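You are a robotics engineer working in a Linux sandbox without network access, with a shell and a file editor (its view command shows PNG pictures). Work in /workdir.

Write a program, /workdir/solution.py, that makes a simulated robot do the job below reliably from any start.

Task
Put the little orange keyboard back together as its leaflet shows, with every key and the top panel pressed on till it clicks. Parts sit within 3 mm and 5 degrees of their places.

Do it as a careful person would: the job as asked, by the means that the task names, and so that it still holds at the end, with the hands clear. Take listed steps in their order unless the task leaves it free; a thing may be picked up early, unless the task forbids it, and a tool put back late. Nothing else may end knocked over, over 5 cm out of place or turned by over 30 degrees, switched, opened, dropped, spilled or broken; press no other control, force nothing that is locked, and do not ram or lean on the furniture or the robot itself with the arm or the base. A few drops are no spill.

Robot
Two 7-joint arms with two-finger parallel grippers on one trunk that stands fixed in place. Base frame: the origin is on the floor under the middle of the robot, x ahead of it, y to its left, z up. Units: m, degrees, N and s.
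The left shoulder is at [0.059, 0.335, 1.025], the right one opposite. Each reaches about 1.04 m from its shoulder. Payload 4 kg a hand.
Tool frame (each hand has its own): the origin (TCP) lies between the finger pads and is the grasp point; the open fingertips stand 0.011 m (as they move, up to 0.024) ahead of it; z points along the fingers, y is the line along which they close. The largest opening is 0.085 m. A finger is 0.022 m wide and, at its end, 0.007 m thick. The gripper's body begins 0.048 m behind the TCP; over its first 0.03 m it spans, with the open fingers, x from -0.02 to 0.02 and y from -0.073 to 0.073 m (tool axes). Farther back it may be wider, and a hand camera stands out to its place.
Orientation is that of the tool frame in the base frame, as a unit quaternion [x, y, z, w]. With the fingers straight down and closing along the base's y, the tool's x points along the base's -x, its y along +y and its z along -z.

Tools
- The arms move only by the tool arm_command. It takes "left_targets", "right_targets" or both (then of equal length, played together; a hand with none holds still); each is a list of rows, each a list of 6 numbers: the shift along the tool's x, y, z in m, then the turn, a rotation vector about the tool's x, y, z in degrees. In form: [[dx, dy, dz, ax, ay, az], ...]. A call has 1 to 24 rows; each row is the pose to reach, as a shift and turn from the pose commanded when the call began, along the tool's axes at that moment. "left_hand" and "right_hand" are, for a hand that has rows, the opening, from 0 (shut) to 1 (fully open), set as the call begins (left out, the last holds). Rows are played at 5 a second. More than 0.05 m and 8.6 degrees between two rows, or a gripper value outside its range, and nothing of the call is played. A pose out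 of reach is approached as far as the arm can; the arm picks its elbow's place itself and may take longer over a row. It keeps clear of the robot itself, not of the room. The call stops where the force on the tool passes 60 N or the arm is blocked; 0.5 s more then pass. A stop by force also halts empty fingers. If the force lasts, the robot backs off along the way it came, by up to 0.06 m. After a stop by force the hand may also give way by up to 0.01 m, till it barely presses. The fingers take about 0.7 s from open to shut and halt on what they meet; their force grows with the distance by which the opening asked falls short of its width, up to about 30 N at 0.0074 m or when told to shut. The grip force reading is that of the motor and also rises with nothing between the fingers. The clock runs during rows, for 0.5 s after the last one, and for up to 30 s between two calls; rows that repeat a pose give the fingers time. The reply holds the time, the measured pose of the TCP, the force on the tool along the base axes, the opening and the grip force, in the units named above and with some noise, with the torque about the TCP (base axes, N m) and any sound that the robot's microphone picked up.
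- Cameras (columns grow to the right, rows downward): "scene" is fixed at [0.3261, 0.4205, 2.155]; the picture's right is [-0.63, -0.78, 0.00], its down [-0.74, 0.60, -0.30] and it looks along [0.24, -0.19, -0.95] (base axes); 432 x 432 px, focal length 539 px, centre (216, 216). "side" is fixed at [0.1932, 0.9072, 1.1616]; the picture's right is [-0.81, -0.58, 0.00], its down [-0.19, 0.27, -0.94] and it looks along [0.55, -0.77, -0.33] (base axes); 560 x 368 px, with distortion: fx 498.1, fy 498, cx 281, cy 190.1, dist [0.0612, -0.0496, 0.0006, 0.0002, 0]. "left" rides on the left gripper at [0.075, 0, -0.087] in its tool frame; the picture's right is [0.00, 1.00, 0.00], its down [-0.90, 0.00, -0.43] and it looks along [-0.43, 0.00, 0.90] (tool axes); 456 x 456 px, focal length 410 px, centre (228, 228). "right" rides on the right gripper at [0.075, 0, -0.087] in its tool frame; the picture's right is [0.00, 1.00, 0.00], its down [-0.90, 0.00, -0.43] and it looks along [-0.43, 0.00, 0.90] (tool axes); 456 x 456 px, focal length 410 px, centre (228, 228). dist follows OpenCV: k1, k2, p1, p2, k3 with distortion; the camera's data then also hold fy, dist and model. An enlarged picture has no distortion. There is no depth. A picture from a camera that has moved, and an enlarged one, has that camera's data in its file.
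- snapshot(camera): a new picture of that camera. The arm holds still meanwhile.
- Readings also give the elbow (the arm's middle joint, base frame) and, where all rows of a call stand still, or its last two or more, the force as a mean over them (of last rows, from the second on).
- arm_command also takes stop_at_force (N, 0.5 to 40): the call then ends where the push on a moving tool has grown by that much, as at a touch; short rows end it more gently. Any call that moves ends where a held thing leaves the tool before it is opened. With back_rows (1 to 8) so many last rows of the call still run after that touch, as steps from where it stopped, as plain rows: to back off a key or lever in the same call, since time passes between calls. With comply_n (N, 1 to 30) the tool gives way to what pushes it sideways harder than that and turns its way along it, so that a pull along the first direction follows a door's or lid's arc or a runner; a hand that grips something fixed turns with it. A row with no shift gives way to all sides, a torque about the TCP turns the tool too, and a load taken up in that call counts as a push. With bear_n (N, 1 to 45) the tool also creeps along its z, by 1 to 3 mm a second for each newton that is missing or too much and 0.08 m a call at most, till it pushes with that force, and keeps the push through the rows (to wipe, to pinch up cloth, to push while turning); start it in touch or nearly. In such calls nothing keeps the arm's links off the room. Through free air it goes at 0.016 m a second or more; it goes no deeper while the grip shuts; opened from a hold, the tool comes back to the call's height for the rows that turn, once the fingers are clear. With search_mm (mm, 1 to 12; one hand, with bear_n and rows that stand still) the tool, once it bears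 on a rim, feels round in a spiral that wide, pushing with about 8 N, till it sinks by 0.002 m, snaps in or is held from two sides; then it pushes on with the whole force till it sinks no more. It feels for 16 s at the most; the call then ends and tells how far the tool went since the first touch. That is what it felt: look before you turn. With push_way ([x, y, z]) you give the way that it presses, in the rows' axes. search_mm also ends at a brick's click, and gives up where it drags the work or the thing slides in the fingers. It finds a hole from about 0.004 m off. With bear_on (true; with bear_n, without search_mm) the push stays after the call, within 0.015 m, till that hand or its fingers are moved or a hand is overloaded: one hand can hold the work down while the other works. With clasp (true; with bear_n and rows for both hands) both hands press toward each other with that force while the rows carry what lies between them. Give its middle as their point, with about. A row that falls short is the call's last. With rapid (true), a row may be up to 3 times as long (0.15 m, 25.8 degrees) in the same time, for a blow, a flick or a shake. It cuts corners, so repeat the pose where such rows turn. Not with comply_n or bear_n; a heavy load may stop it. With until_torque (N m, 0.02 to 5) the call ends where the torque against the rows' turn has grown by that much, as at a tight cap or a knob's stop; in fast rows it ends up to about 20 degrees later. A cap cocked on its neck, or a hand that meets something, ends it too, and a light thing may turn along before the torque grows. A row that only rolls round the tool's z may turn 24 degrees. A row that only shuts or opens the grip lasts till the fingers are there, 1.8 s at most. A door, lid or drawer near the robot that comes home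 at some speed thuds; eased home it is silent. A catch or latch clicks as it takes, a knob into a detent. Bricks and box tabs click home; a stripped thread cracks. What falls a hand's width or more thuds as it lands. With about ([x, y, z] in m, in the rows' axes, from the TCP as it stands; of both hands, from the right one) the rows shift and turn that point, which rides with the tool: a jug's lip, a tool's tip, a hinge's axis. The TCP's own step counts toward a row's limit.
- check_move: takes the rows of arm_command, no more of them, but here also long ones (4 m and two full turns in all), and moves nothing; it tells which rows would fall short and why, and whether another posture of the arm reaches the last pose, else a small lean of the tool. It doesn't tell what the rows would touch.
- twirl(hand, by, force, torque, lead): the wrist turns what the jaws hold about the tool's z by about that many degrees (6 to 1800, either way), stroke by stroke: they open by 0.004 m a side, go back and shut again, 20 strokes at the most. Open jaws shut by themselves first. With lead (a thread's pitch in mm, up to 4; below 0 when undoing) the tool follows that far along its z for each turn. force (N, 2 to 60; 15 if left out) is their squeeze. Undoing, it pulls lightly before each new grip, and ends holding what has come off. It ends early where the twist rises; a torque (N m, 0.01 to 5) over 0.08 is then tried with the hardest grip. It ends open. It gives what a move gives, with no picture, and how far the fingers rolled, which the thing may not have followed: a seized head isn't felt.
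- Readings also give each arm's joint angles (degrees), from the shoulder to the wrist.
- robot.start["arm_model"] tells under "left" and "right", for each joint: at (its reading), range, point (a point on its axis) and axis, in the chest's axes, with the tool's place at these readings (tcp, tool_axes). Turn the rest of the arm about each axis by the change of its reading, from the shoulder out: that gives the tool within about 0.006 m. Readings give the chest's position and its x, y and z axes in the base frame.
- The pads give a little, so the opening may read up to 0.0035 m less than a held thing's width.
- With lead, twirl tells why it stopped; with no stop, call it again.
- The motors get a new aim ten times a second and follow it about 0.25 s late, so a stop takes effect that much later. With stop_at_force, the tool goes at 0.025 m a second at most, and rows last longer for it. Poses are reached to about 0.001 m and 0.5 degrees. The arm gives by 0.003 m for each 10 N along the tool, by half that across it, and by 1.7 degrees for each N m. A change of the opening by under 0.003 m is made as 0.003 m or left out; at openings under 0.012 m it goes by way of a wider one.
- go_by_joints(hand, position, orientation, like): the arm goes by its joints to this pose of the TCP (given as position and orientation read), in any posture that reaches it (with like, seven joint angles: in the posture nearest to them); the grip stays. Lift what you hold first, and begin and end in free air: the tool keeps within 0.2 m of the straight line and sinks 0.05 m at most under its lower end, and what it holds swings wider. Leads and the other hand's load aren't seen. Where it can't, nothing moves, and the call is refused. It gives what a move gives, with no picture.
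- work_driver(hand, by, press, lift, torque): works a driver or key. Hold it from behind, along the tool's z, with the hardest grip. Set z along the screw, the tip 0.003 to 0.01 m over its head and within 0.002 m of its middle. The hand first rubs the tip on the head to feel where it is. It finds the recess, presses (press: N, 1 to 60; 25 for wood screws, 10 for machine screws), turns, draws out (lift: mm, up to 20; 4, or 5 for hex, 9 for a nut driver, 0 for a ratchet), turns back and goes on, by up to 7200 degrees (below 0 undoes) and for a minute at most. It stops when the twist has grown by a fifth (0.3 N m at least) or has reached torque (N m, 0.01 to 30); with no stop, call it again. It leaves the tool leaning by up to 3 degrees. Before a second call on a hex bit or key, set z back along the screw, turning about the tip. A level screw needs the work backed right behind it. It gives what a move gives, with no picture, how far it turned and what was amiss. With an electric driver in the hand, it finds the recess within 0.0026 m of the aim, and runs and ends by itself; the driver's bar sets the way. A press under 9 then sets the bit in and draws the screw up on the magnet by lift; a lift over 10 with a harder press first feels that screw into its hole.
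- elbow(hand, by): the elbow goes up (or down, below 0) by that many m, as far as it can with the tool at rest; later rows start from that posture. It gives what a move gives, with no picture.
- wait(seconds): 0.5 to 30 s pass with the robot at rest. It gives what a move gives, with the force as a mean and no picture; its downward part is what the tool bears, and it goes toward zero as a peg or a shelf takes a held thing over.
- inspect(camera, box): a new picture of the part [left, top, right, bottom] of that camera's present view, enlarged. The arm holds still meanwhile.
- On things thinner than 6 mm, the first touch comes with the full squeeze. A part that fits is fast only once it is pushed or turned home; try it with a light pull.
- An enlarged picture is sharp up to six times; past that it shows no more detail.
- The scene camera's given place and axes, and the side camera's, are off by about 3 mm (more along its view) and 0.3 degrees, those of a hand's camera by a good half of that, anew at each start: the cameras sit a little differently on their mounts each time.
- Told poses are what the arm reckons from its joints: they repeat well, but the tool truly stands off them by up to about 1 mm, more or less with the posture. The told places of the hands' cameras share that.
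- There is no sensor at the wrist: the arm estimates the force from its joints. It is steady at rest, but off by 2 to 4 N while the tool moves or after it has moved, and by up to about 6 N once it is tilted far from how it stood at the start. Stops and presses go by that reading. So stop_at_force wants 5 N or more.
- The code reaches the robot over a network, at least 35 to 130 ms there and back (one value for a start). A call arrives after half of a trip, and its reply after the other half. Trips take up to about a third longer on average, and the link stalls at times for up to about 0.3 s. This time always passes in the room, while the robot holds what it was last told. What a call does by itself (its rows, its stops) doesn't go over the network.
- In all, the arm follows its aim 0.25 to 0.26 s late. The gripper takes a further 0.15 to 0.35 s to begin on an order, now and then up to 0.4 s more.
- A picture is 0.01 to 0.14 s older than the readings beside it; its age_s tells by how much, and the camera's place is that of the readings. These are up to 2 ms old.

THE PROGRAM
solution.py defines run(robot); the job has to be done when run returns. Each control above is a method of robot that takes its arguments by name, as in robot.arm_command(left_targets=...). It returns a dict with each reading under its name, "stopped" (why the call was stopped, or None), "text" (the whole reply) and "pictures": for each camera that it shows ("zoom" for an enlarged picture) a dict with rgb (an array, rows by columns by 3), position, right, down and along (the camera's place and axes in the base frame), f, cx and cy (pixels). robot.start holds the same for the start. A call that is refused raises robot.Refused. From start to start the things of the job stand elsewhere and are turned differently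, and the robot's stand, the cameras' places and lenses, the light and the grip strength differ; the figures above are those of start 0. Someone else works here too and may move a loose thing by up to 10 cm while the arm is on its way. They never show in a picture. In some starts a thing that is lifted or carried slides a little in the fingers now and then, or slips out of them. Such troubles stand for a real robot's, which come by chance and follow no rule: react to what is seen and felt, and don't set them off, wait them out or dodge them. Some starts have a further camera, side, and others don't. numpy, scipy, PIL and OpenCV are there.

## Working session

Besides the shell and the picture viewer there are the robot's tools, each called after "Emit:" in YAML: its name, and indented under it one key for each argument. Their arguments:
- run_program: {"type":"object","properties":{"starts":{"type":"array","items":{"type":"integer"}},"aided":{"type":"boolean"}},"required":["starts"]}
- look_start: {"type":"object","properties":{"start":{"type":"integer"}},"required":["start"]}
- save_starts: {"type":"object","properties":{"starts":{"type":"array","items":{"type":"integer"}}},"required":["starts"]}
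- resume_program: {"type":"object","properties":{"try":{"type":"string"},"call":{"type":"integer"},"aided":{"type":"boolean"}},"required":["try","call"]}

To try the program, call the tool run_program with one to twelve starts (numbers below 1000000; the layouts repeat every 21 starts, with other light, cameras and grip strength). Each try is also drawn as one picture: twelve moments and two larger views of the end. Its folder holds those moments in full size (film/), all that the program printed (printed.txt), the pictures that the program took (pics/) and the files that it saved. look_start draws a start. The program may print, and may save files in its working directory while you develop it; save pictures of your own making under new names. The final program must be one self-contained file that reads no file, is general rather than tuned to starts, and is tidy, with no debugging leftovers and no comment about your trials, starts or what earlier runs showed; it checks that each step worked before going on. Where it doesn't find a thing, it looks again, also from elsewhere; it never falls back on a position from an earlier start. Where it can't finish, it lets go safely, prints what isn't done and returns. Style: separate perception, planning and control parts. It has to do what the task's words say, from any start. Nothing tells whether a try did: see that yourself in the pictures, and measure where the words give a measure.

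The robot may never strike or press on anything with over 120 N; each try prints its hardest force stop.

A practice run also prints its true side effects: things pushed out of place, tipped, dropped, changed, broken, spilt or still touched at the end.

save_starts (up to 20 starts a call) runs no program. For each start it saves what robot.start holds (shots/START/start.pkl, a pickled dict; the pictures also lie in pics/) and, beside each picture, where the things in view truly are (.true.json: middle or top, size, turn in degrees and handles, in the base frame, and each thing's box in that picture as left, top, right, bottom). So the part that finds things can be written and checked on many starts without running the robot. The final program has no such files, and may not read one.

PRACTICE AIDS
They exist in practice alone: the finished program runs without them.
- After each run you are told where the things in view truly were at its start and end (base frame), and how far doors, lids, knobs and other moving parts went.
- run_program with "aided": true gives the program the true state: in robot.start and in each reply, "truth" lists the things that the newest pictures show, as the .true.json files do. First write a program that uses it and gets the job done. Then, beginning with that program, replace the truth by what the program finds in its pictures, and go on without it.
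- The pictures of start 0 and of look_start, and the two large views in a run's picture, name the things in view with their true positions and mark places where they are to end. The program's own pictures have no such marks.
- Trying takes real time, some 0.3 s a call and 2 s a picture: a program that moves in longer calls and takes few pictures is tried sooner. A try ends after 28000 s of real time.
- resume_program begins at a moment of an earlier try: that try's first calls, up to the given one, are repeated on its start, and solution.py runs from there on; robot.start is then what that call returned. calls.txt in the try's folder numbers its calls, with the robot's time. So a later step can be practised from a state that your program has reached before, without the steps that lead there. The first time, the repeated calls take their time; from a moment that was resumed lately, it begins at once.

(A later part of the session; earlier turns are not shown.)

```bash
cd /workdir; cat src/50_control.py src/90_run.py; cat w/dbg.py w/e7.py w/e9.py w/lg.sh w/build.py
```

```text
# ======================================================================================
# Control
# ======================================================================================

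class Trouble(Exception):
    """A step did not work out, and may be tried again."""


class Lost(Exception):
    """A thing is nowhere to be seen."""


UP = np.array([0.0, 0.0, 1.0])


class Arm:
    """One arm with its gripper and its camera."""

    def __init__(self, robot, hand):
        self.robot, self.hand, self.chain = robot, hand, Chain(robot.start, hand)
        self.mount = None       # where the camera truly sits on the hand
        self.snaps = 0          # how many parts were heard to snap on since this was cleared
        self.pops = 0           # and to come off again
        self.read(robot.start)
        if hand in robot.start["pictures"]:
            self.view(robot.start["pictures"][hand])

    def read(self, reply):
        self.pose = shift(*reply[self.hand + "_position"])
        self.pose[:3, :3] = Rotation.from_quat(reply[self.hand + "_orientation"]).as_matrix()
        self.opening = reply[self.hand + "_gripper_width"]
        self.force = np.array(reply[self.hand + "_ft_force"])
        self.joints = np.array(reply[self.hand + "_joint angles"])
        heard = str(reply.get("heard"))
        self.snaps += heard.count("snap") + heard.count("click")
        self.pops += heard.count("pop")

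    @property
    def tip(self):
        """The middle of the fingertips' lowest edge."""
        return apply(self.pose, (-PAD_HALF, 0, fingertip(self.opening)))

    def call(self, control, **arguments):
        """Run one of the robot's controls. Tells whether it ran to its end."""
        try:
            reply = control(**arguments)
        except self.robot.Refused as refusal:
            log('      refused', str(refusal)[:200])  #DBG
            return False
        self.read(reply)
        if reply.get('heard') or reply["stopped"] or 'short' in reply['text']: log('      !', reply['time'], reply.get('heard'), str(reply["stopped"])[:70], [l[:150] for l in reply['text'].splitlines() if 'short' in l])  #DBG
        return not reply["stopped"]

    def play(self, steps, opening=None, **options):
        """Send rows to the arm; steps are poses relative to the tool."""
        rows = [untwist(step) for step in steps]
        options[self.hand + "_targets"] = [[*map(float, row[:3]), *map(float, np.degrees(row[3:]))] for row in rows]
        if opening is not None:
            options[self.hand + "_hand"] = float(np.clip(opening / WIDEST, 0, 1))
        return self.call(self.robot.arm_command, **options)

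    def move(self, *goals, opening=None, stride=0.04, **options):
        """Go through the goals in straight lines, easing in and out. Tells whether nothing stopped it."""
        start, poses = self.pose, []
        for origin, goal in zip((start,) + goals, goals):
            distance, angle = apart(origin, goal)
            count = int(max(distance / stride, angle / 7))
            strides = np.ones(1) if count == 0 else np.r_[0.5, np.ones(count), 0.5, 0.15]
            poses += [blend(origin, goal, share) for share in strides.cumsum() / strides.sum()]
        for first in range(0, len(poses), 24):
            batch = poses[first:first + 24]
            if not self.play([inverse(start) @ pose for pose in batch], opening, **options):
                return False
            start, opening = batch[-1], None
        return True

    def miss(self, goal):
        """How far the hand is from a goal; a degree counts as a millimetre."""
        distance, angle = apart(self.pose, goal)
        return max(distance, angle * MM)

    def reach(self, *goals, **options):
        """Move through free air, and make sure of having got there."""
        if not self.move(*goals, **options) or self.miss(goals[-1]) > 1.5 * MM and not self.move(goals[-1]):
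            raise Trouble(f"the {self.hand} arm was stopped on its way")
        if self.miss(goals[-1]) > 4 * MM:
            raise Trouble(f"the {self.hand} arm fell short")

    def rise_to(self, level):
        if self.pose[2, 3] < level - 0.01:
            self.move(raised(self.pose, level - self.pose[2, 3]))

    def travel(self, goal, level, opening=None, onward=()):
        """Take the empty hand to the goal, with the TCP above a level on the way.

        Long ways are gone by the joints; so are short ones if the arm needs another posture for the onward poses.
        """
        def above(level):
            return raised(goal, max(level - goal[2, 3], 0))

        distance, angle = apart(self.pose, goal)
        way = [above(level), goal, *onward]
        strain = np.inf if distance > 0.2 or angle > 40 else self.chain.strain(self.joints, way)
        if strain > 1:
            least, posture = self.chain.easiest(self.chain.postures(above(level + 0.04)), way)
            log('      posture', self.hand, strain, least, posture)  #DBG
            if least < strain - 0.3:
                way[0] = above(level + 0.04)
                self.rise_to(level + 0.04)
                self.call(self.robot.go_by_joints, hand=self.hand, position=way[0][:3, 3].tolist(),
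                          orientation=Rotation.from_matrix(way[0][:3, :3]).as_quat().tolist(), like=posture.tolist())
        self.rise_to(level)
        if self.miss(way[0]) > 0.01 and way[0][2, 3] > goal[2, 3]:
            self.reach(way[0], goal, opening=opening)
        else:
            self.reach(goal, opening=opening)

    def park(self, level):
        self.travel(tool_at((0.47, 0.37 * self.chain.side, 1.0), 0, 0, WIDEST), level)

    def nudge(self, offset, rows=1, opening=None, **options):
        """Shift the commanded pose along the base axes, also while the tool is pressed against something."""
        local = self.pose[:3, :3].T @ offset
        return self.play([shift(*local * (row + 1) / rows) for row in range(rows)], opening, **options)

    def set_opening(self, opening):
        self.play([np.eye(4)], opening)

    def view(self, picture):
        if self.mount is None and self.opening > 0.9 * WIDEST:
            self.mount = true_mount(picture, self.pose, self.opening)
        return View(picture, self.pose, told_mount(picture, self.pose) if self.mount is None else self.mount, self.opening)

    def look(self):
        return self.view(self.robot.snapshot(camera=self.hand)["pictures"][self.hand])

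    def touch_down(self, depth):
        """Go straight down by that much at most. Tells whether the fingers came to rest on something."""
        floor = self.pose[2, 3] - depth
        for _ in range(3):
            if self.move(raised(self.pose, floor - self.pose[2, 3]), stop_at_force=6):
                return self.pose[2, 3] > floor + 2.5 * MM
            height = self.pose[2, 3]
            self.nudge(-1.5 * MM * UP)
            if height - self.pose[2, 3] < 0.9 * MM:
                return True
        return False

    @property
    def pressing_way(self):
        """The way to command so as to press straight down: under load the arm leans away from its shoulder."""
        inward = (SHOULDERS[self.hand] - self.pose[:3, 3]) * (1, 1, 0)
        way = 0.26 * inward / np.linalg.norm(inward) - UP
        return way / np.linalg.norm(way)

    def bear(self, offset, force, rows=1):
        """Shift the tool while it bears down."""
        return self.nudge(offset, rows, bear_n=force, push_way=(self.pose[:3, :3].T @ self.pressing_way).tolist())

    def press(self, at_rest):
        """Press down in rising steps, with no push sideways, till a click is heard."""
        snaps = self.snaps
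        for force, rows in ((14, 1), (24, 1), (33, 1), (41, 1), (45, 3), (45, 6), (None, 2), (None, 2)):
            felt = self.force - at_rest
            aside = felt * (1, 1, 0) * 0.2 * MM
            if self.snaps > snaps or felt[2] > 50:
                return
            if not (self.bear(aside, force, rows) if force else self.nudge(aside + 4 * MM * self.pressing_way, rows)):
                return
            log('     press', force, self.force - at_rest, self.tip * 1000)  #DBG

    def lift_off(self):
        self.nudge(-0.04 * self.pressing_way, 3)

    def drag(self, legs, force):
        """Slide what lies under the fingertips along these shifts, bearing down on it."""
        for goal in self.pose[:3, 3] + np.cumsum(legs, axis=0):
            for _ in range(3):
                rest = (goal - self.pose[:3, 3]) * (1, 1, 0)
                if self.bear(rest, force, min(int(np.linalg.norm(rest) / 0.012) + 2, 24)):
                    break
            log('     drag', self.force, self.tip * 1000)  #DBG


def run(robot):
    job = Job(robot)
    try:
        job.assemble()
    except (Trouble, Lost) as trouble:
        print(f"Not finished: {trouble}. Still to be put on: {', '.join(kind for kind, _ in job.to_do)}.")
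    for kind in job.silent:
        print(f"No click was heard when a {kind} was pressed on.")
    try:
        job.clear_hands()
    except (Trouble, Lost) as trouble:
        print(f"The hands may not be clear: {trouble}.")
import pickle, time
np.set_printoptions(precision=2, suppress=True, linewidth=170)
def mmdeg(T):
    t = untwist(T); return np.r_[t[:3] * 1000, np.degrees(t[3:])]
_log = open('log.txt', 'w')
def log(*a):
    a = [('%.3f' % x if isinstance(x, (float, np.floating)) else x) for x in a]
    print(*a, file=_log, flush=True)
    if a[0] == 'TROUBLE' or '!!' in a[0]: print(_n[0], *a)
_look = Arm.look
_n = [0]
def _dbg_look(self):
    reply = self.robot.snapshot(camera=self.hand)
    _n[0] += 1
    pic = dict(reply["pictures"][self.hand]); pic['opening'] = self.opening; pic['truth'] = reply.get('truth'); pic['tcp'] = self.pose; pic['hand'] = self.hand
    v = self.view(reply["pictures"][self.hand]); v.n = _n[0]; pic['mount'] = inverse(v.tool) @ v.pose
    if self.mount is None: log('   !! no mount', self.hand)
    rgb = pic['rgb']; pic['rgb'] = cv2.imencode('.png', rgb)[1]
    pickle.dump(pic, open('v%03d.pkl' % _n[0], 'wb'))
    return v
Arm.look = _dbg_look

_read = Arm.read
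_trace = open('trace.txt', 'w')
def _dbg_read(self, reply):
    _read(self, reply)
    import sys as _s
    f = _s._getframe(1); names = []
    while f and len(names) < 7:
        names.append(f.f_code.co_name); f = f.f_back
    names = [n for n in names if n not in ('call', 'play', 'move', 'reach', 'fit_part', 'assemble', 'run', '<module>', '_run_code')][:3]
    print('%6.1f' % reply['time'], self.hand[0], np.round(self.pose[:3, 3] * 1000).astype(int), 'yaw %d' % yaw_of(self.pose), 'w %.1f' % (self.opening * 1000), 'J', np.round(self.joints).astype(int), 'E', np.round(np.array(reply[self.hand + '_elbow']) * 100).astype(int), 'F', np.round(self.force).astype(int), *names, file=_trace, flush=True)
    for l in reply['text'].splitlines():
        if 'leant' in l or 'left the' in l or 'touched' in l: log('      !!', reply['time'], l[:160])
Arm.read = _dbg_read
# practice: let parts fall on the way
import random
_carry = Job.carry
_state = {}
def _dropping_carry(self, goal):
    import sys as _s
    n = 15 - len(self.to_do)
    if 'plan' not in _state:
        rnd = _state['rnd'] = random.Random(int(self.bench.case.pose[0, 3] * 1e5) + SEED)
        _state['plan'] = set(PICKS(rnd))
        print('drops at', sorted(_state['plan']))
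    if _s._getframe(1).f_code.co_name != 'set_on_pegs' or n not in _state['plan']:
        return _carry(self, goal)
    _state['plan'].remove(n)
    share = _state["rnd"].uniform(LOW, 1.0)
    level, part = self.bench.table_z + CARRY, self.arm.pose @ self.held.in_hand
    start, end = raised(part, max(level - part[2, 3], 0)), raised(goal, max(level - goal[2, 3], 0))
    self.move_held(start, stride=0.02)
    L = apart(start, end)[0]
    a = max(0, min(1, (share * L - 0.02) / L)); b = min(1, a + 0.09 / L)
    self.move_held(blend(start, end, a))
    held = self.held; T = blend(start, end, b) @ inverse(held.in_hand); S = self.arm.pose
    k = max(1, int(round((b - a) * L / 0.03)))
    self.arm.play([inverse(S) @ blend(S, T, (i + 1) / k) for i in range(k)], held.grip.width + 0.004)
    log('   !! forced drop', n, held.shape.kind, round(share, 2))
    self.held = None
    self.recover(held.shape.kind, blend(start, end, share))
    raise Trouble('forced drop')
Job.carry = _dropping_carry
SEED = 0
PICKS = lambda rnd: rnd.sample(range(1, 6), 2) + rnd.sample(range(6, 14), 2) + [0] * (rnd.random() < 0.6) + [14] * (rnd.random() < 0.6)
LOW = 0.15
LOW = 0.72
SEED = 1
PICKS = lambda rnd: rnd.sample(range(1, 6), 4) + rnd.sample(range(6, 14), 5)
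#!/bin/bash
# lg.sh run from to : log lines between view numbers
python3 - "$@" <<'PY'
import sys,re
run,a,b=sys.argv[1],int(sys.argv[2]),int(sys.argv[3]); full=len(sys.argv)>4; n=0
for l in open('/workdir/runs/%s/log.txt'%run):
    m=re.match(r'\s*(?:!! )?(again|between|gripped|held|case|at place|standing|survey|rough|slid) (\d+)',l) or re.match(r'(round) \[\d+, \d+, (\d+)',l)
    if m: n=int(m.group(2))
    if a<=n<=b and (full or not re.match(r'\s*(rel|case|held|press|rough|stray) ',l)): print(l.rstrip().replace('np.float64','').replace('array','')[:260])
PY
import sys,glob,re
# usage: build.py [final] [extra.py]
final='final' in sys.argv
src=''.join(open(f).read() for f in sorted(glob.glob('/workdir/src/[0-9]*.py')))
if final:
    src=''.join(l for l in src.splitlines(True) if not l.rstrip().endswith('#DBG'))
else:
    src+='\n\n'+open('/workdir/w/dbg.py').read()
    for f in sys.argv[1:]: src+='\n\n'+open('/workdir/w/'+f).read()
compile(src,'s','exec'); open('/workdir/solution.py','w').write(src); print(len(src.splitlines()),'lines')
```

```bash
cd /workdir; cat src/60_job.py
```

```text
# ======================================================================================
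# The job
# ======================================================================================

SURVEY_HEIGHT = 0.45
SURVEY_SPOTS = [(0.74, 0.08), (0.74, 0.28), (0.74, 0.48), (0.74, -0.12), (0.74, -0.32),
                (0.60, -0.32), (0.60, -0.12), (0.60, 0.08), (0.60, 0.28), (0.60, 0.48),
                (0.80, 0.56), (0.83, 0.38), (0.80, 0.18), (0.80, -0.2), (0.82, -0.42)]
TRIES = 8


class Job:
    def __init__(self, robot):
        self.arms = {hand: Arm(robot, hand) for hand in SHOULDERS}
        self.arm = None         # the arm at work; the other is parked
        self.bench = Bench()
        self.held = None
        self.at_place = False   # whether the next part has been let go at its place
        self.to_do = [(kind, place) for kind, places in LEAFLET for place in places]
        self.fastened = []      # the keys and the panel, once they are home
        self.silent = []        # the kinds of those that made no click

    @property
    def travel_level(self):
        return (self.bench.table_z or max(USUAL_TABLE_HEIGHTS)) + 0.11

    @property
    def clicks(self):
        """The clicks that were heard since the last part was done, less the pops of parts that came loose."""
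        return sum(arm.snaps - arm.pops for arm in self.arms.values())

    def use(self, hand):
        if self.arm not in (None, self.arms[hand]):
            self.arm.park(self.travel_level)
        self.arm = self.arms[hand]
        return self.arm

    # ---- looking ----

    def look_down(self, x, y, height=SURVEY_HEIGHT, hands=SHOULDERS):
        """A picture from above a spot, or from as near to it as an arm gets."""
        z = (self.bench.table_z or USUAL_TABLE_HEIGHTS[0]) + height
        hands = sorted(hands, key=lambda hand: abs(SHOULDERS[hand][1] - y) - 0.3 * (self.arm is self.arms[hand]))
        for back, hand in itertools.product(np.arange(0, 0.3, 0.03), hands):
            tool = camera_at(x - back, y, z, tilt=CAMERA_DOWN + np.degrees(np.arctan(back / height)) / 2)
            if within_reach(hand, [tool]):
                self.use(hand).travel(tool, self.travel_level, WIDEST)
                return self.arm.look()
        raise Trouble("no arm can look at the spot")

    def missing(self):
        """The kinds of which fewer things are known than the job still needs."""
        needed = ["case"] + [kind for kind, _ in self.to_do[self.at_place:]]
        return [kind for kind in needed if len(self.bench.all_of(kind)) < needed.count(kind)]

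    def survey(self, spots, enough):
        for x, y in spots:
            view = self.look_down(x, y)
            if self.bench.table_z is None:
                self.bench.measure_height(view)
            if self.bench.table_z is not None:
                self.bench.take_in(view)
            log('survey', view.n, x, y, self.missing())  #DBG
            if enough():
                return

    def look_round(self, kind, spot, likely=()):
        """Look from three sides for a part that may lie anyhow near a spot; likely are poses that it may have."""
        self.require("case")
        x, y = spot[0], np.clip(spot[1], -0.45, 0.6)
        hand = self.arm.hand if y * self.arm.chain.side > -0.08 else "left" if y > 0 else "right"
        views = [self.look_down(x - back, y + aside, 0.3, [hand]) for back, aside in ((0, 0), (0.03, 0.07), (0.03, -0.07))]
        self.bench.sort_out(views, [(kind, likely)] * (kind in self.missing()))
        log('round', [view.n for view in views], kind, spot * 1000, self.missing(), [(t.kind, t.pose[:3, 3] * 1000, np.array([yaw_of(t.pose), pitch_of(t.pose), roll_of(t.pose)])) for t in self.bench.things if isinstance(t, Stray)])  #DBG

    def search(self, kind, near):
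        """Look for a thing that isn't where it was, from there outward: first as things lie on a table, then anyhow."""
        spots = [near[:2] - (0.03, 0)] + sorted(np.array(SURVEY_SPOTS), key=lambda spot: np.linalg.norm(spot - near[:2]))
        self.survey(spots, lambda: kind not in self.missing())
        for spot in spots * (kind != "case"):
            if kind in self.missing():
                self.look_round(kind, spot)

    def recover(self, kind, pose):
        """Find a part that has left the fingers at about this pose, and whatever it has knocked."""
        self.look_round(kind, pose[:3, 3], [pose])
        for kind in dict.fromkeys(self.missing()):
            self.search(kind, pose[:3, 3])

    def require(self, kind):
        """Make sure that a thing of this kind is known."""
        if not self.bench.all_of(kind):
            self.search(kind, WORK_MIDDLE)
        if not self.bench.all_of(kind):
            raise Lost(f"no {kind} is to be seen")

    def look_again(self, thing):
        """A picture from where the hand is. If the thing isn't where it was, search for it and start over."""
        view = self.arm.look()
        seen = self.bench.see_again(view, thing)
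        log('   again', view.n, thing.kind, seen and (seen.kind, mmdeg(inverse(thing.pose) @ seen.pose), round(seen.support, 2)))  #DBG
        self.bench.replace(thing, seen)
        if seen is None and isinstance(thing, Stray):
            self.recover(thing.kind, thing.pose)
        elif seen is None:
            self.search(thing.kind, thing.pose[:3, 3])
        if seen is None or seen.shape is not thing.shape or apart(seen.pose, thing.pose)[1] > 10:
            raise Trouble(f"the {thing.kind} doesn't lie as it did")
        return seen

    def lose_case(self):
        self.bench.replace(self.bench.case)
        raise Trouble("the case isn't where it was")

    def feel_table(self):
        """Take the table's height from a touch on its bare top."""
        self.require("case")
        arm, found = self.arm, bare_spot(self.bench, self.arm.hand)
        if found is None:
            raise Trouble("no bare spot on the table")
        spot, tool = found
        arm.travel(raised(tool, 0.03), self.travel_level, 0)
        touched, height = arm.touch_down(0.05), arm.tip[2]
        arm.nudge(0.03 * UP, 2)
        log('table', arm.hand, height * 1000, self.bench.table_z * 1000, arm.tip)  #DBG
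        self.bench.take_in(self.look_down(*spot[:2], 0.36))
        if not touched or abs(height - self.bench.table_z) > 0.014 or self.bench.ground.room(spot, self.bench.things) < 0.01:
            raise Trouble("the fingers didn't touch the bare table")
        self.bench.set_height(height)

    # ---- taking and carrying ----

    def take(self, pick):
        arm, grip, thing = self.use(pick.hand), pick.grip, pick.thing
        log('take', thing.kind, thing.pose[:3, 3] * 1000, yaw_of(thing.pose), pick.hand, 'cost', grip.cost, 'skew', grip.skew, grip.axes[:3, 3] * 1000, 'room', pick.room * 1000)  #DBG
        pose = self.bench.rest_pose(thing)
        arm.travel(pick.tool(pose, HOVER), self.travel_level, grip.opening, [pick.tool(pose), *pick.onward])
        thing = self.look_again(thing)
        pose = self.bench.rest_pose(thing)
        tool = pick.tool(pose)
        arm.reach(pick.tool(pose, 0.03))
        around = arm.move(tool, stop_at_force=8) and (arm.miss(tool) < MM or arm.move(tool, stop_at_force=8))
        if around and not isinstance(thing, Stray):
            view = arm.look()
            seen = fit_pose([view], thing.shape, pose, per_axis(3, 3, 1, 0.4, 0.4, 1), per_axis(3, 3, 0, 0, 0, 1))
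            log('   between', view.n, mmdeg(inverse(tool) @ arm.pose), mmdeg(inverse(pose) @ seen.pose), seen.support)  #DBG
            around = seen.support > 0.65
        if not around:
            self.bench.failed_grips.append(tool)
            arm.reach(pick.tool(pose, HOVER))
            self.look_again(thing)
            raise Trouble(f"the {thing.kind} didn't come between the fingers")
        for opening in (grip.width, grip.opening) * (abs(grip.skew) // 15):     # swing it into line bit by bit
            arm.set_opening(opening)
        self.bench.replace(thing)
        self.grip(thing.shape, grip, pose)

    def grip(self, shape, grip, pose):
        """Shut the fingers on a part that rests between them at about this pose."""
        self.arm.set_opening(0)
        self.held = Held(self.arm.look(), shape, grip, pose, self.bench.things)
        if abs(self.arm.opening - grip.width) > 2.5 * MM or self.held.support < 0.6 and shape in SHAPES.values():
            self.bench.failed_grips.append(self.arm.pose)
            self.let_go(grip.opening)
            self.recover(shape.kind, pose)
            raise Trouble(f"the grip on the {shape.kind} failed")

    def let_go(self, opening):
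        self.arm.set_opening(opening)
        self.held = None
        self.arm.move(raised(self.arm.pose, 0.03))

    def move_held(self, *poses, **options):
        """Move the held part through these poses, and make sure that it is still held."""
        arm, held, start = self.arm, self.held, self.arm.pose
        arrived = arm.move(*(pose @ inverse(held.in_hand) for pose in poses), **options)
        if arm.opening < held.grip.width - 3 * MM:
            self.held, last = None, blend(arm.pose, start, 0.05 / max(apart(arm.pose, start)[0], 0.05)) @ held.in_hand
            log('   !! slip', held.shape.kind, last[:3, 3] * 1000, 'from', held.origin[:3, 3] * 1000)  #DBG
            self.recover(held.shape.kind, last)
            raise Trouble(f"the {held.shape.kind} left the fingers")
        return arrived

    def carry(self, goal):
        """Lift the held part and bring it over the goal."""
        poses = self.arm.pose @ self.held.in_hand, goal
        level = self.bench.table_z + CARRY + max(pose[2, 3] - self.held.shape.lowest(pose) for pose in poses)
        start, end = (raised(pose, max(level - pose[2, 3], 0.02 * (pose is not goal))) for pose in poses)
        self.move_held(start, stride=0.02)
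        if not self.move_held(*way_over(start, end), stride=0.03):
            raise Trouble(f"the {self.arm.hand} arm was stopped on its way")

    def set_down(self, pose):
        """Bring the held part to a pose on the table."""
        self.carry(pose)
        self.move_held(raised(pose, 0.015))
        for height in (0.006, 0, -0.5 * MM):
            self.move_held(raised(pose, height), stop_at_force=6)

    def lay_down(self, pose):
        held = self.held
        self.set_down(pose)
        self.let_go(held.grip.opening)
        self.recover(held.shape.kind, pose)

    def put_back(self):
        """Lay the held part down where it has lain or, if that wasn't flat on the table, on a free spot."""
        held, pose = self.held, None
        thing = Thing(held.shape, held.origin)
        if not self.bench.lies_on_table(thing):
            layout = Layout(self.bench, thing, roll_of(inverse(held.grip.axes)), None)
            pose = layout.best(self.arm.hand, self.arm.pose, inverse(held.in_hand), held.grip.opening, any_will_do=True)
        self.lay_down(held.origin if pose is None else pose)

    # ---- making a part lie handy ----

    def slide(self, thing, is_good, cell):
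        """Slide a thing over the table to a pose that is good. Tells whether there was a way to do so."""
        plan = plan_drag(self.bench, thing, is_good, cell) if self.bench.lies_on_table(thing) else None
        if plan is None:
            return False
        hand, tool, legs = plan
        log('drag', thing.kind, hand, np.array(legs) * 1000)  #DBG
        arm, from_thing = self.use(hand), inverse(self.bench.rest_pose(thing)) @ tool
        arm.travel(raised(tool, 0.13), self.travel_level, DRAG_OPENING, [tool, shift(*sum(legs)) @ tool])
        thing = self.look_again(thing)
        tool = self.bench.rest_pose(thing) @ from_thing
        arm.reach(raised(tool, 0.02))
        if arm.touch_down(0.03) and arm.miss(tool) < 4 * MM:
            start = arm.pose
            arm.drag(legs, DRAG_FORCES[thing.kind])
            thing.pose = shift(*(arm.pose - start)[:2, 3]) @ thing.pose
        arm.lift_off()
        self.bench.take_in(self.look_down(*thing.pose[:2, 3], 0.36))
        return True

    def move_key(self, key, anyhow=False):
        """Lay a key somewhere else. Tells whether there was a way to do so."""
        pick = plan_move(self.bench, key, next(place for kind, place in self.to_do if kind == key.kind), anyhow)
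        if pick:
            log('   !! moving', key.kind, pick.goal[:3, 3] * 1000, yaw_of(pick.goal), roll_of(pick.goal))  #DBG
            self.take(pick)
            self.lay_down(pick.goal)
        return pick is not None

    def turn_key_over(self, key, place):
        """Stand a toppled key on its tail, take it anew a quarter turn on and lay it down, if there is a way to."""
        chains = {hand: arm.chain for hand, arm in self.arms.items()}
        plan = plan_righting(self.bench, key, place, chains) if nearest_roll(key.pose) else None
        if plan is None:
            return False
        pick, second, laid = plan
        log('   !! righting', key.kind, pick.goal[:3, 3] * 1000, laid[:3, 3] * 1000, yaw_of(laid), roll_of(laid))  #DBG
        self.take(pick)
        arm, shape, standing = self.arm, key.shape, pick.goal
        self.set_down(standing)
        log('   stood', mmdeg(inverse(standing) @ arm.pose @ self.held.in_hand), arm.force)  #DBG
        if np.any(np.greater(apart(arm.pose @ self.held.in_hand, standing), (4 * MM, 3))):
            raise Trouble(f"the {key.kind} can't be stood on its tail")
        arm.set_opening(0.06)
        self.held = None
        arm.reach(standing @ second.tool)
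        view = arm.look()
        seen = fit_pose([view], shape, standing, per_axis(1, 5, 5, 6, 1, 1), per_axis(2, 8, 8, 8, 0, 0))
        log('   standing', view.n, mmdeg(inverse(standing) @ seen.pose), seen.support)  #DBG
        if seen.support < 0.6:
            arm.reach(raised(arm.pose, HOVER))
            self.recover(key.kind, standing)
            raise Trouble(f"the {key.kind} didn't stay on its tail")
        arm.reach(seen.pose @ second.tool)
        self.grip(shape, second, seen.pose)
        self.lay_down(laid)
        return True

    def make_room(self, thing):
        """Move away something that lies close by a thing. Tells whether there was a way to do so."""
        points = apply(thing.pose, thing.shape.points)
        for other in sorted(self.bench.all_but(thing), key=lambda other: clearance(points, [other])):
            if clearance(points, [other]) > 0.015:
                break
            if self.move_key(other) if other.shape.is_key else self.bench.lies_on_table(thing) and self.slide(
                    other, lambda pose: clearance(points, [Thing(other.shape, pose)]) > 0.018, 8 * MM):
                return True
        return False

    def make_handy(self, thing, place):
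        """Do something about a part that can't be taken to its place as it lies, if anything can be done."""
        if thing.shape.is_key:
            return (self.turn_key_over(thing, place) or self.move_key(thing) or self.make_room(thing)
                    or self.move_key(thing, anyhow=True))
        return self.slide(thing, lambda pose: lies_handy(self.bench, thing, pose, place), 0.02) or self.make_room(thing)

    def bring_case_within_reach(self, kind, place):
        """See to it that a hand can set a part of this kind on its place; if it can be, one on the part's side."""
        def is_good(case, spare=0.005):
            return any(can_place(hand, grip, case @ place @ way, kind, spare)
                       for hand in hands for grip in grips(kind) for way in ways_round(kind))

        near = [hand for hand in SHOULDERS
                if any(abs(thing.pose[1, 3] - SHOULDERS[hand][1]) < 0.42 for thing in self.bench.all_of(kind))]
        for hands in (near, near, SHOULDERS, SHOULDERS):
            self.require("case")
            if is_good(self.bench.case.pose, 0):
                return
            self.slide(self.bench.case, is_good, 8 * MM)
        raise Trouble(f"the {kind}'s place is out of reach")

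    def choose(self, kind, place):
        """Plan the taking of a part of this kind; one that lies on other things goes first."""
        for _ in range(5):
            self.require(kind)
            self.bring_case_within_reach(kind, place)
            goal, things = self.bench.case.pose @ place, self.bench.all_of(kind)
            things = [thing for thing in things if not self.bench.lies_on_table(thing)] or things
            picks = filter(None, [plan_pick(self.bench, thing, place) for thing in things])
            best = max(picks, default=None, key=lambda pick: pick.merit - 15 * np.linalg.norm((pick.thing.pose - goal)[:2, 3]))
            if best and best.room > (0.5 * ROOM if SHAPES[kind].is_key else ROOM):
                return best
            if not any(self.make_handy(thing, place) for thing in things):
                break
        if best is None or best.room < -ROOM:
            for thing in things:
                self.look_round(kind, thing.pose[:3, 3])
            raise Trouble(f"no {kind} can be taken")
        return best

    # ---- setting it on its pegs ----

    def sight(self, place, slack=1):
        """Measure the held part and the case in one picture. Gives the part's pose."""
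        view = self.arm.look()
        part = self.held.see(view)
        if part is None:
            raise Trouble(f"the {self.held.shape.kind} isn't to be seen in the fingers")
        if not self.bench.see_case(view, place, [(part.shape, part.pose)], slack):
            self.lose_case()
        log('   rel', mmdeg(inverse(self.bench.case.pose @ place) @ part.pose))  #DBG
        return part.pose

    def set_on_pegs(self, place):
        """Lower the held part from station to station, going on only while it is in line, and let it go."""
        shape, steps = self.held.shape, stations(self.held.shape.kind)
        self.carry(self.bench.case.pose @ place @ steps[0])
        self.sight(place, 8)
        step, waited = int(shape.kind == "board"), 0
        for _ in range(20):
            if not can_set(self.bench, self.arm.hand, self.held, place):
                raise Trouble(f"the {shape.kind} has slid too far in the fingers")
            self.move_held(self.bench.case.pose @ place @ steps[step], stop_at_force=8)
            pose = self.sight(place)
            aside, above = misfit(shape, pose, self.bench.case.pose @ place @ steps[step])
            if step > 1 and (above > 4.5 * MM or aside > 2 * MM):
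                log('   !! caught', shape.kind, step, aside * 1000, above * 1000)  #DBG
                step, waited = 1, 0
            elif step == len(steps) - 1:
                self.let_go(self.held.grip.width + 4 * MM)
                self.at_place = True
                return
            elif aside < (3 if step == 0 else 0.9 + 0.2 * waited) * MM:
                step, waited = step + 1, 0
            else:
                waited += 1
        raise Trouble(f"the {shape.kind} doesn't go onto its pegs")

    # ---- pressing it home ----

    def take_again(self, shape, place, why):
        self.at_place = False
        self.recover(shape.kind, self.bench.case.pose @ place)
        raise Trouble(f"the {shape.kind} {why}")

    def inspect(self, shape, place):
        """Make sure from above that the part lies at its place."""
        self.require("case")
        view = self.look_down(*(self.bench.case.pose @ place)[:2, 3], 0.26)
        if not self.bench.see_case(view, place, [(shape, self.bench.case.pose @ place)], 8):
            self.lose_case()
        seen, goal = self.bench.see_at_place(view, shape, place), self.bench.case.pose @ place
        if self.clicks < 1 and (seen.support < 0.65 or misfit(shape, seen.pose, goal)[0] > 2.5 * MM):
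            self.take_again(shape, place, "isn't at its place")

    def press(self, place, spot):
        """Press on a spot of a part, unless it stands too high to be on its pegs. Tells whether it pressed."""
        hands = sorted(SHOULDERS, key=lambda hand: self.arms[hand] is not self.arm)
        touch = plan_touch(self.bench.rest_pose(self.bench.case) @ place @ spot, 0, hands)
        if touch is None:
            raise Trouble("the case is out of reach")
        arm, tool = self.use(touch[0]), touch[1]
        arm.travel(raised(tool, 0.014), self.travel_level - 0.02, 0)
        at_rest, clicks = arm.force, self.clicks
        touched = arm.touch_down(0.022)
        on_pegs = touched and arm.pose[2, 3] - tool[2, 3] < 5.5 * MM
        log('   touch', touched, (arm.pose - tool)[:3, 3] * 1000)  #DBG
        if on_pegs and self.clicks <= clicks:
            arm.press(at_rest)
        log('   pressed', clicks, self.clicks, (arm.pose - tool)[:3, 3] * 1000)  #DBG
        arm.lift_off()
        return on_pegs

    def press_loose_ones(self, place, clicks):
        """If a part was heard to come loose, press those around a place till there are so many clicks."""
        for kind, other in sorted(self.fastened, key=lambda part: apart(part[1], place)[0])[:4]:
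            if self.clicks < clicks and any(arm.pops for arm in self.arms.values()):
                log('   !! press again', kind)  #DBG
                self.press(other, press_spots(kind)[0])

    def press_home(self, shape, place):
        self.press_loose_ones(place, 0)
        for spot in press_spots(shape.kind) * 2:
            if self.clicks < 1 and not self.press(place, spot):
                self.take_again(shape, place, "doesn't sit on its pegs")
            self.press_loose_ones(place, 1)

    def fit_part(self, kind, place):
        shape = SHAPES[kind]
        if self.held:
            self.put_back()
        self.require("case")
        for thing in self.bench.all_of(kind):
            if not self.at_place and lies_at_place(self.bench, thing, place):
                self.bench.replace(thing)
                self.at_place = True
        if not self.at_place:
            pick = self.choose(kind, place)
            self.take(pick)
            self.set_on_pegs(pick.goal)
        self.inspect(shape, place)
        if kind != "board":
            if self.clicks < 1:
                self.press_home(shape, place)
                self.inspect(shape, place)
            self.silent += [kind] * (self.clicks < 1)
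            self.fastened.append((kind, place))
        self.bench.seat(shape, place)
        self.at_place = False
        for arm in self.arms.values():
            arm.snaps = arm.pops = 0

    # ---- all of it ----

    def persist(self, step, *arguments):
        """Take a step, and take it again if it runs into trouble."""
        for attempt in range(1, TRIES + 1):
            try:
                return step(*arguments)
            except Trouble as trouble:
                log('TROUBLE', trouble)  #DBG
                if attempt == TRIES:
                    raise

    def assemble(self):
        for arm in self.arms.values():
            self.persist(arm.park, self.travel_level)
        self.persist(self.survey, SURVEY_SPOTS, lambda: not self.missing())
        self.persist(self.feel_table)
        while self.to_do:
            self.persist(self.fit_part, *self.to_do[0])
            self.to_do.pop(0)

    def clear_hands(self):
        if self.held:
            self.persist(lambda: self.held and self.put_back())
        if self.arm:
            self.persist(self.arm.park, self.travel_level)
```

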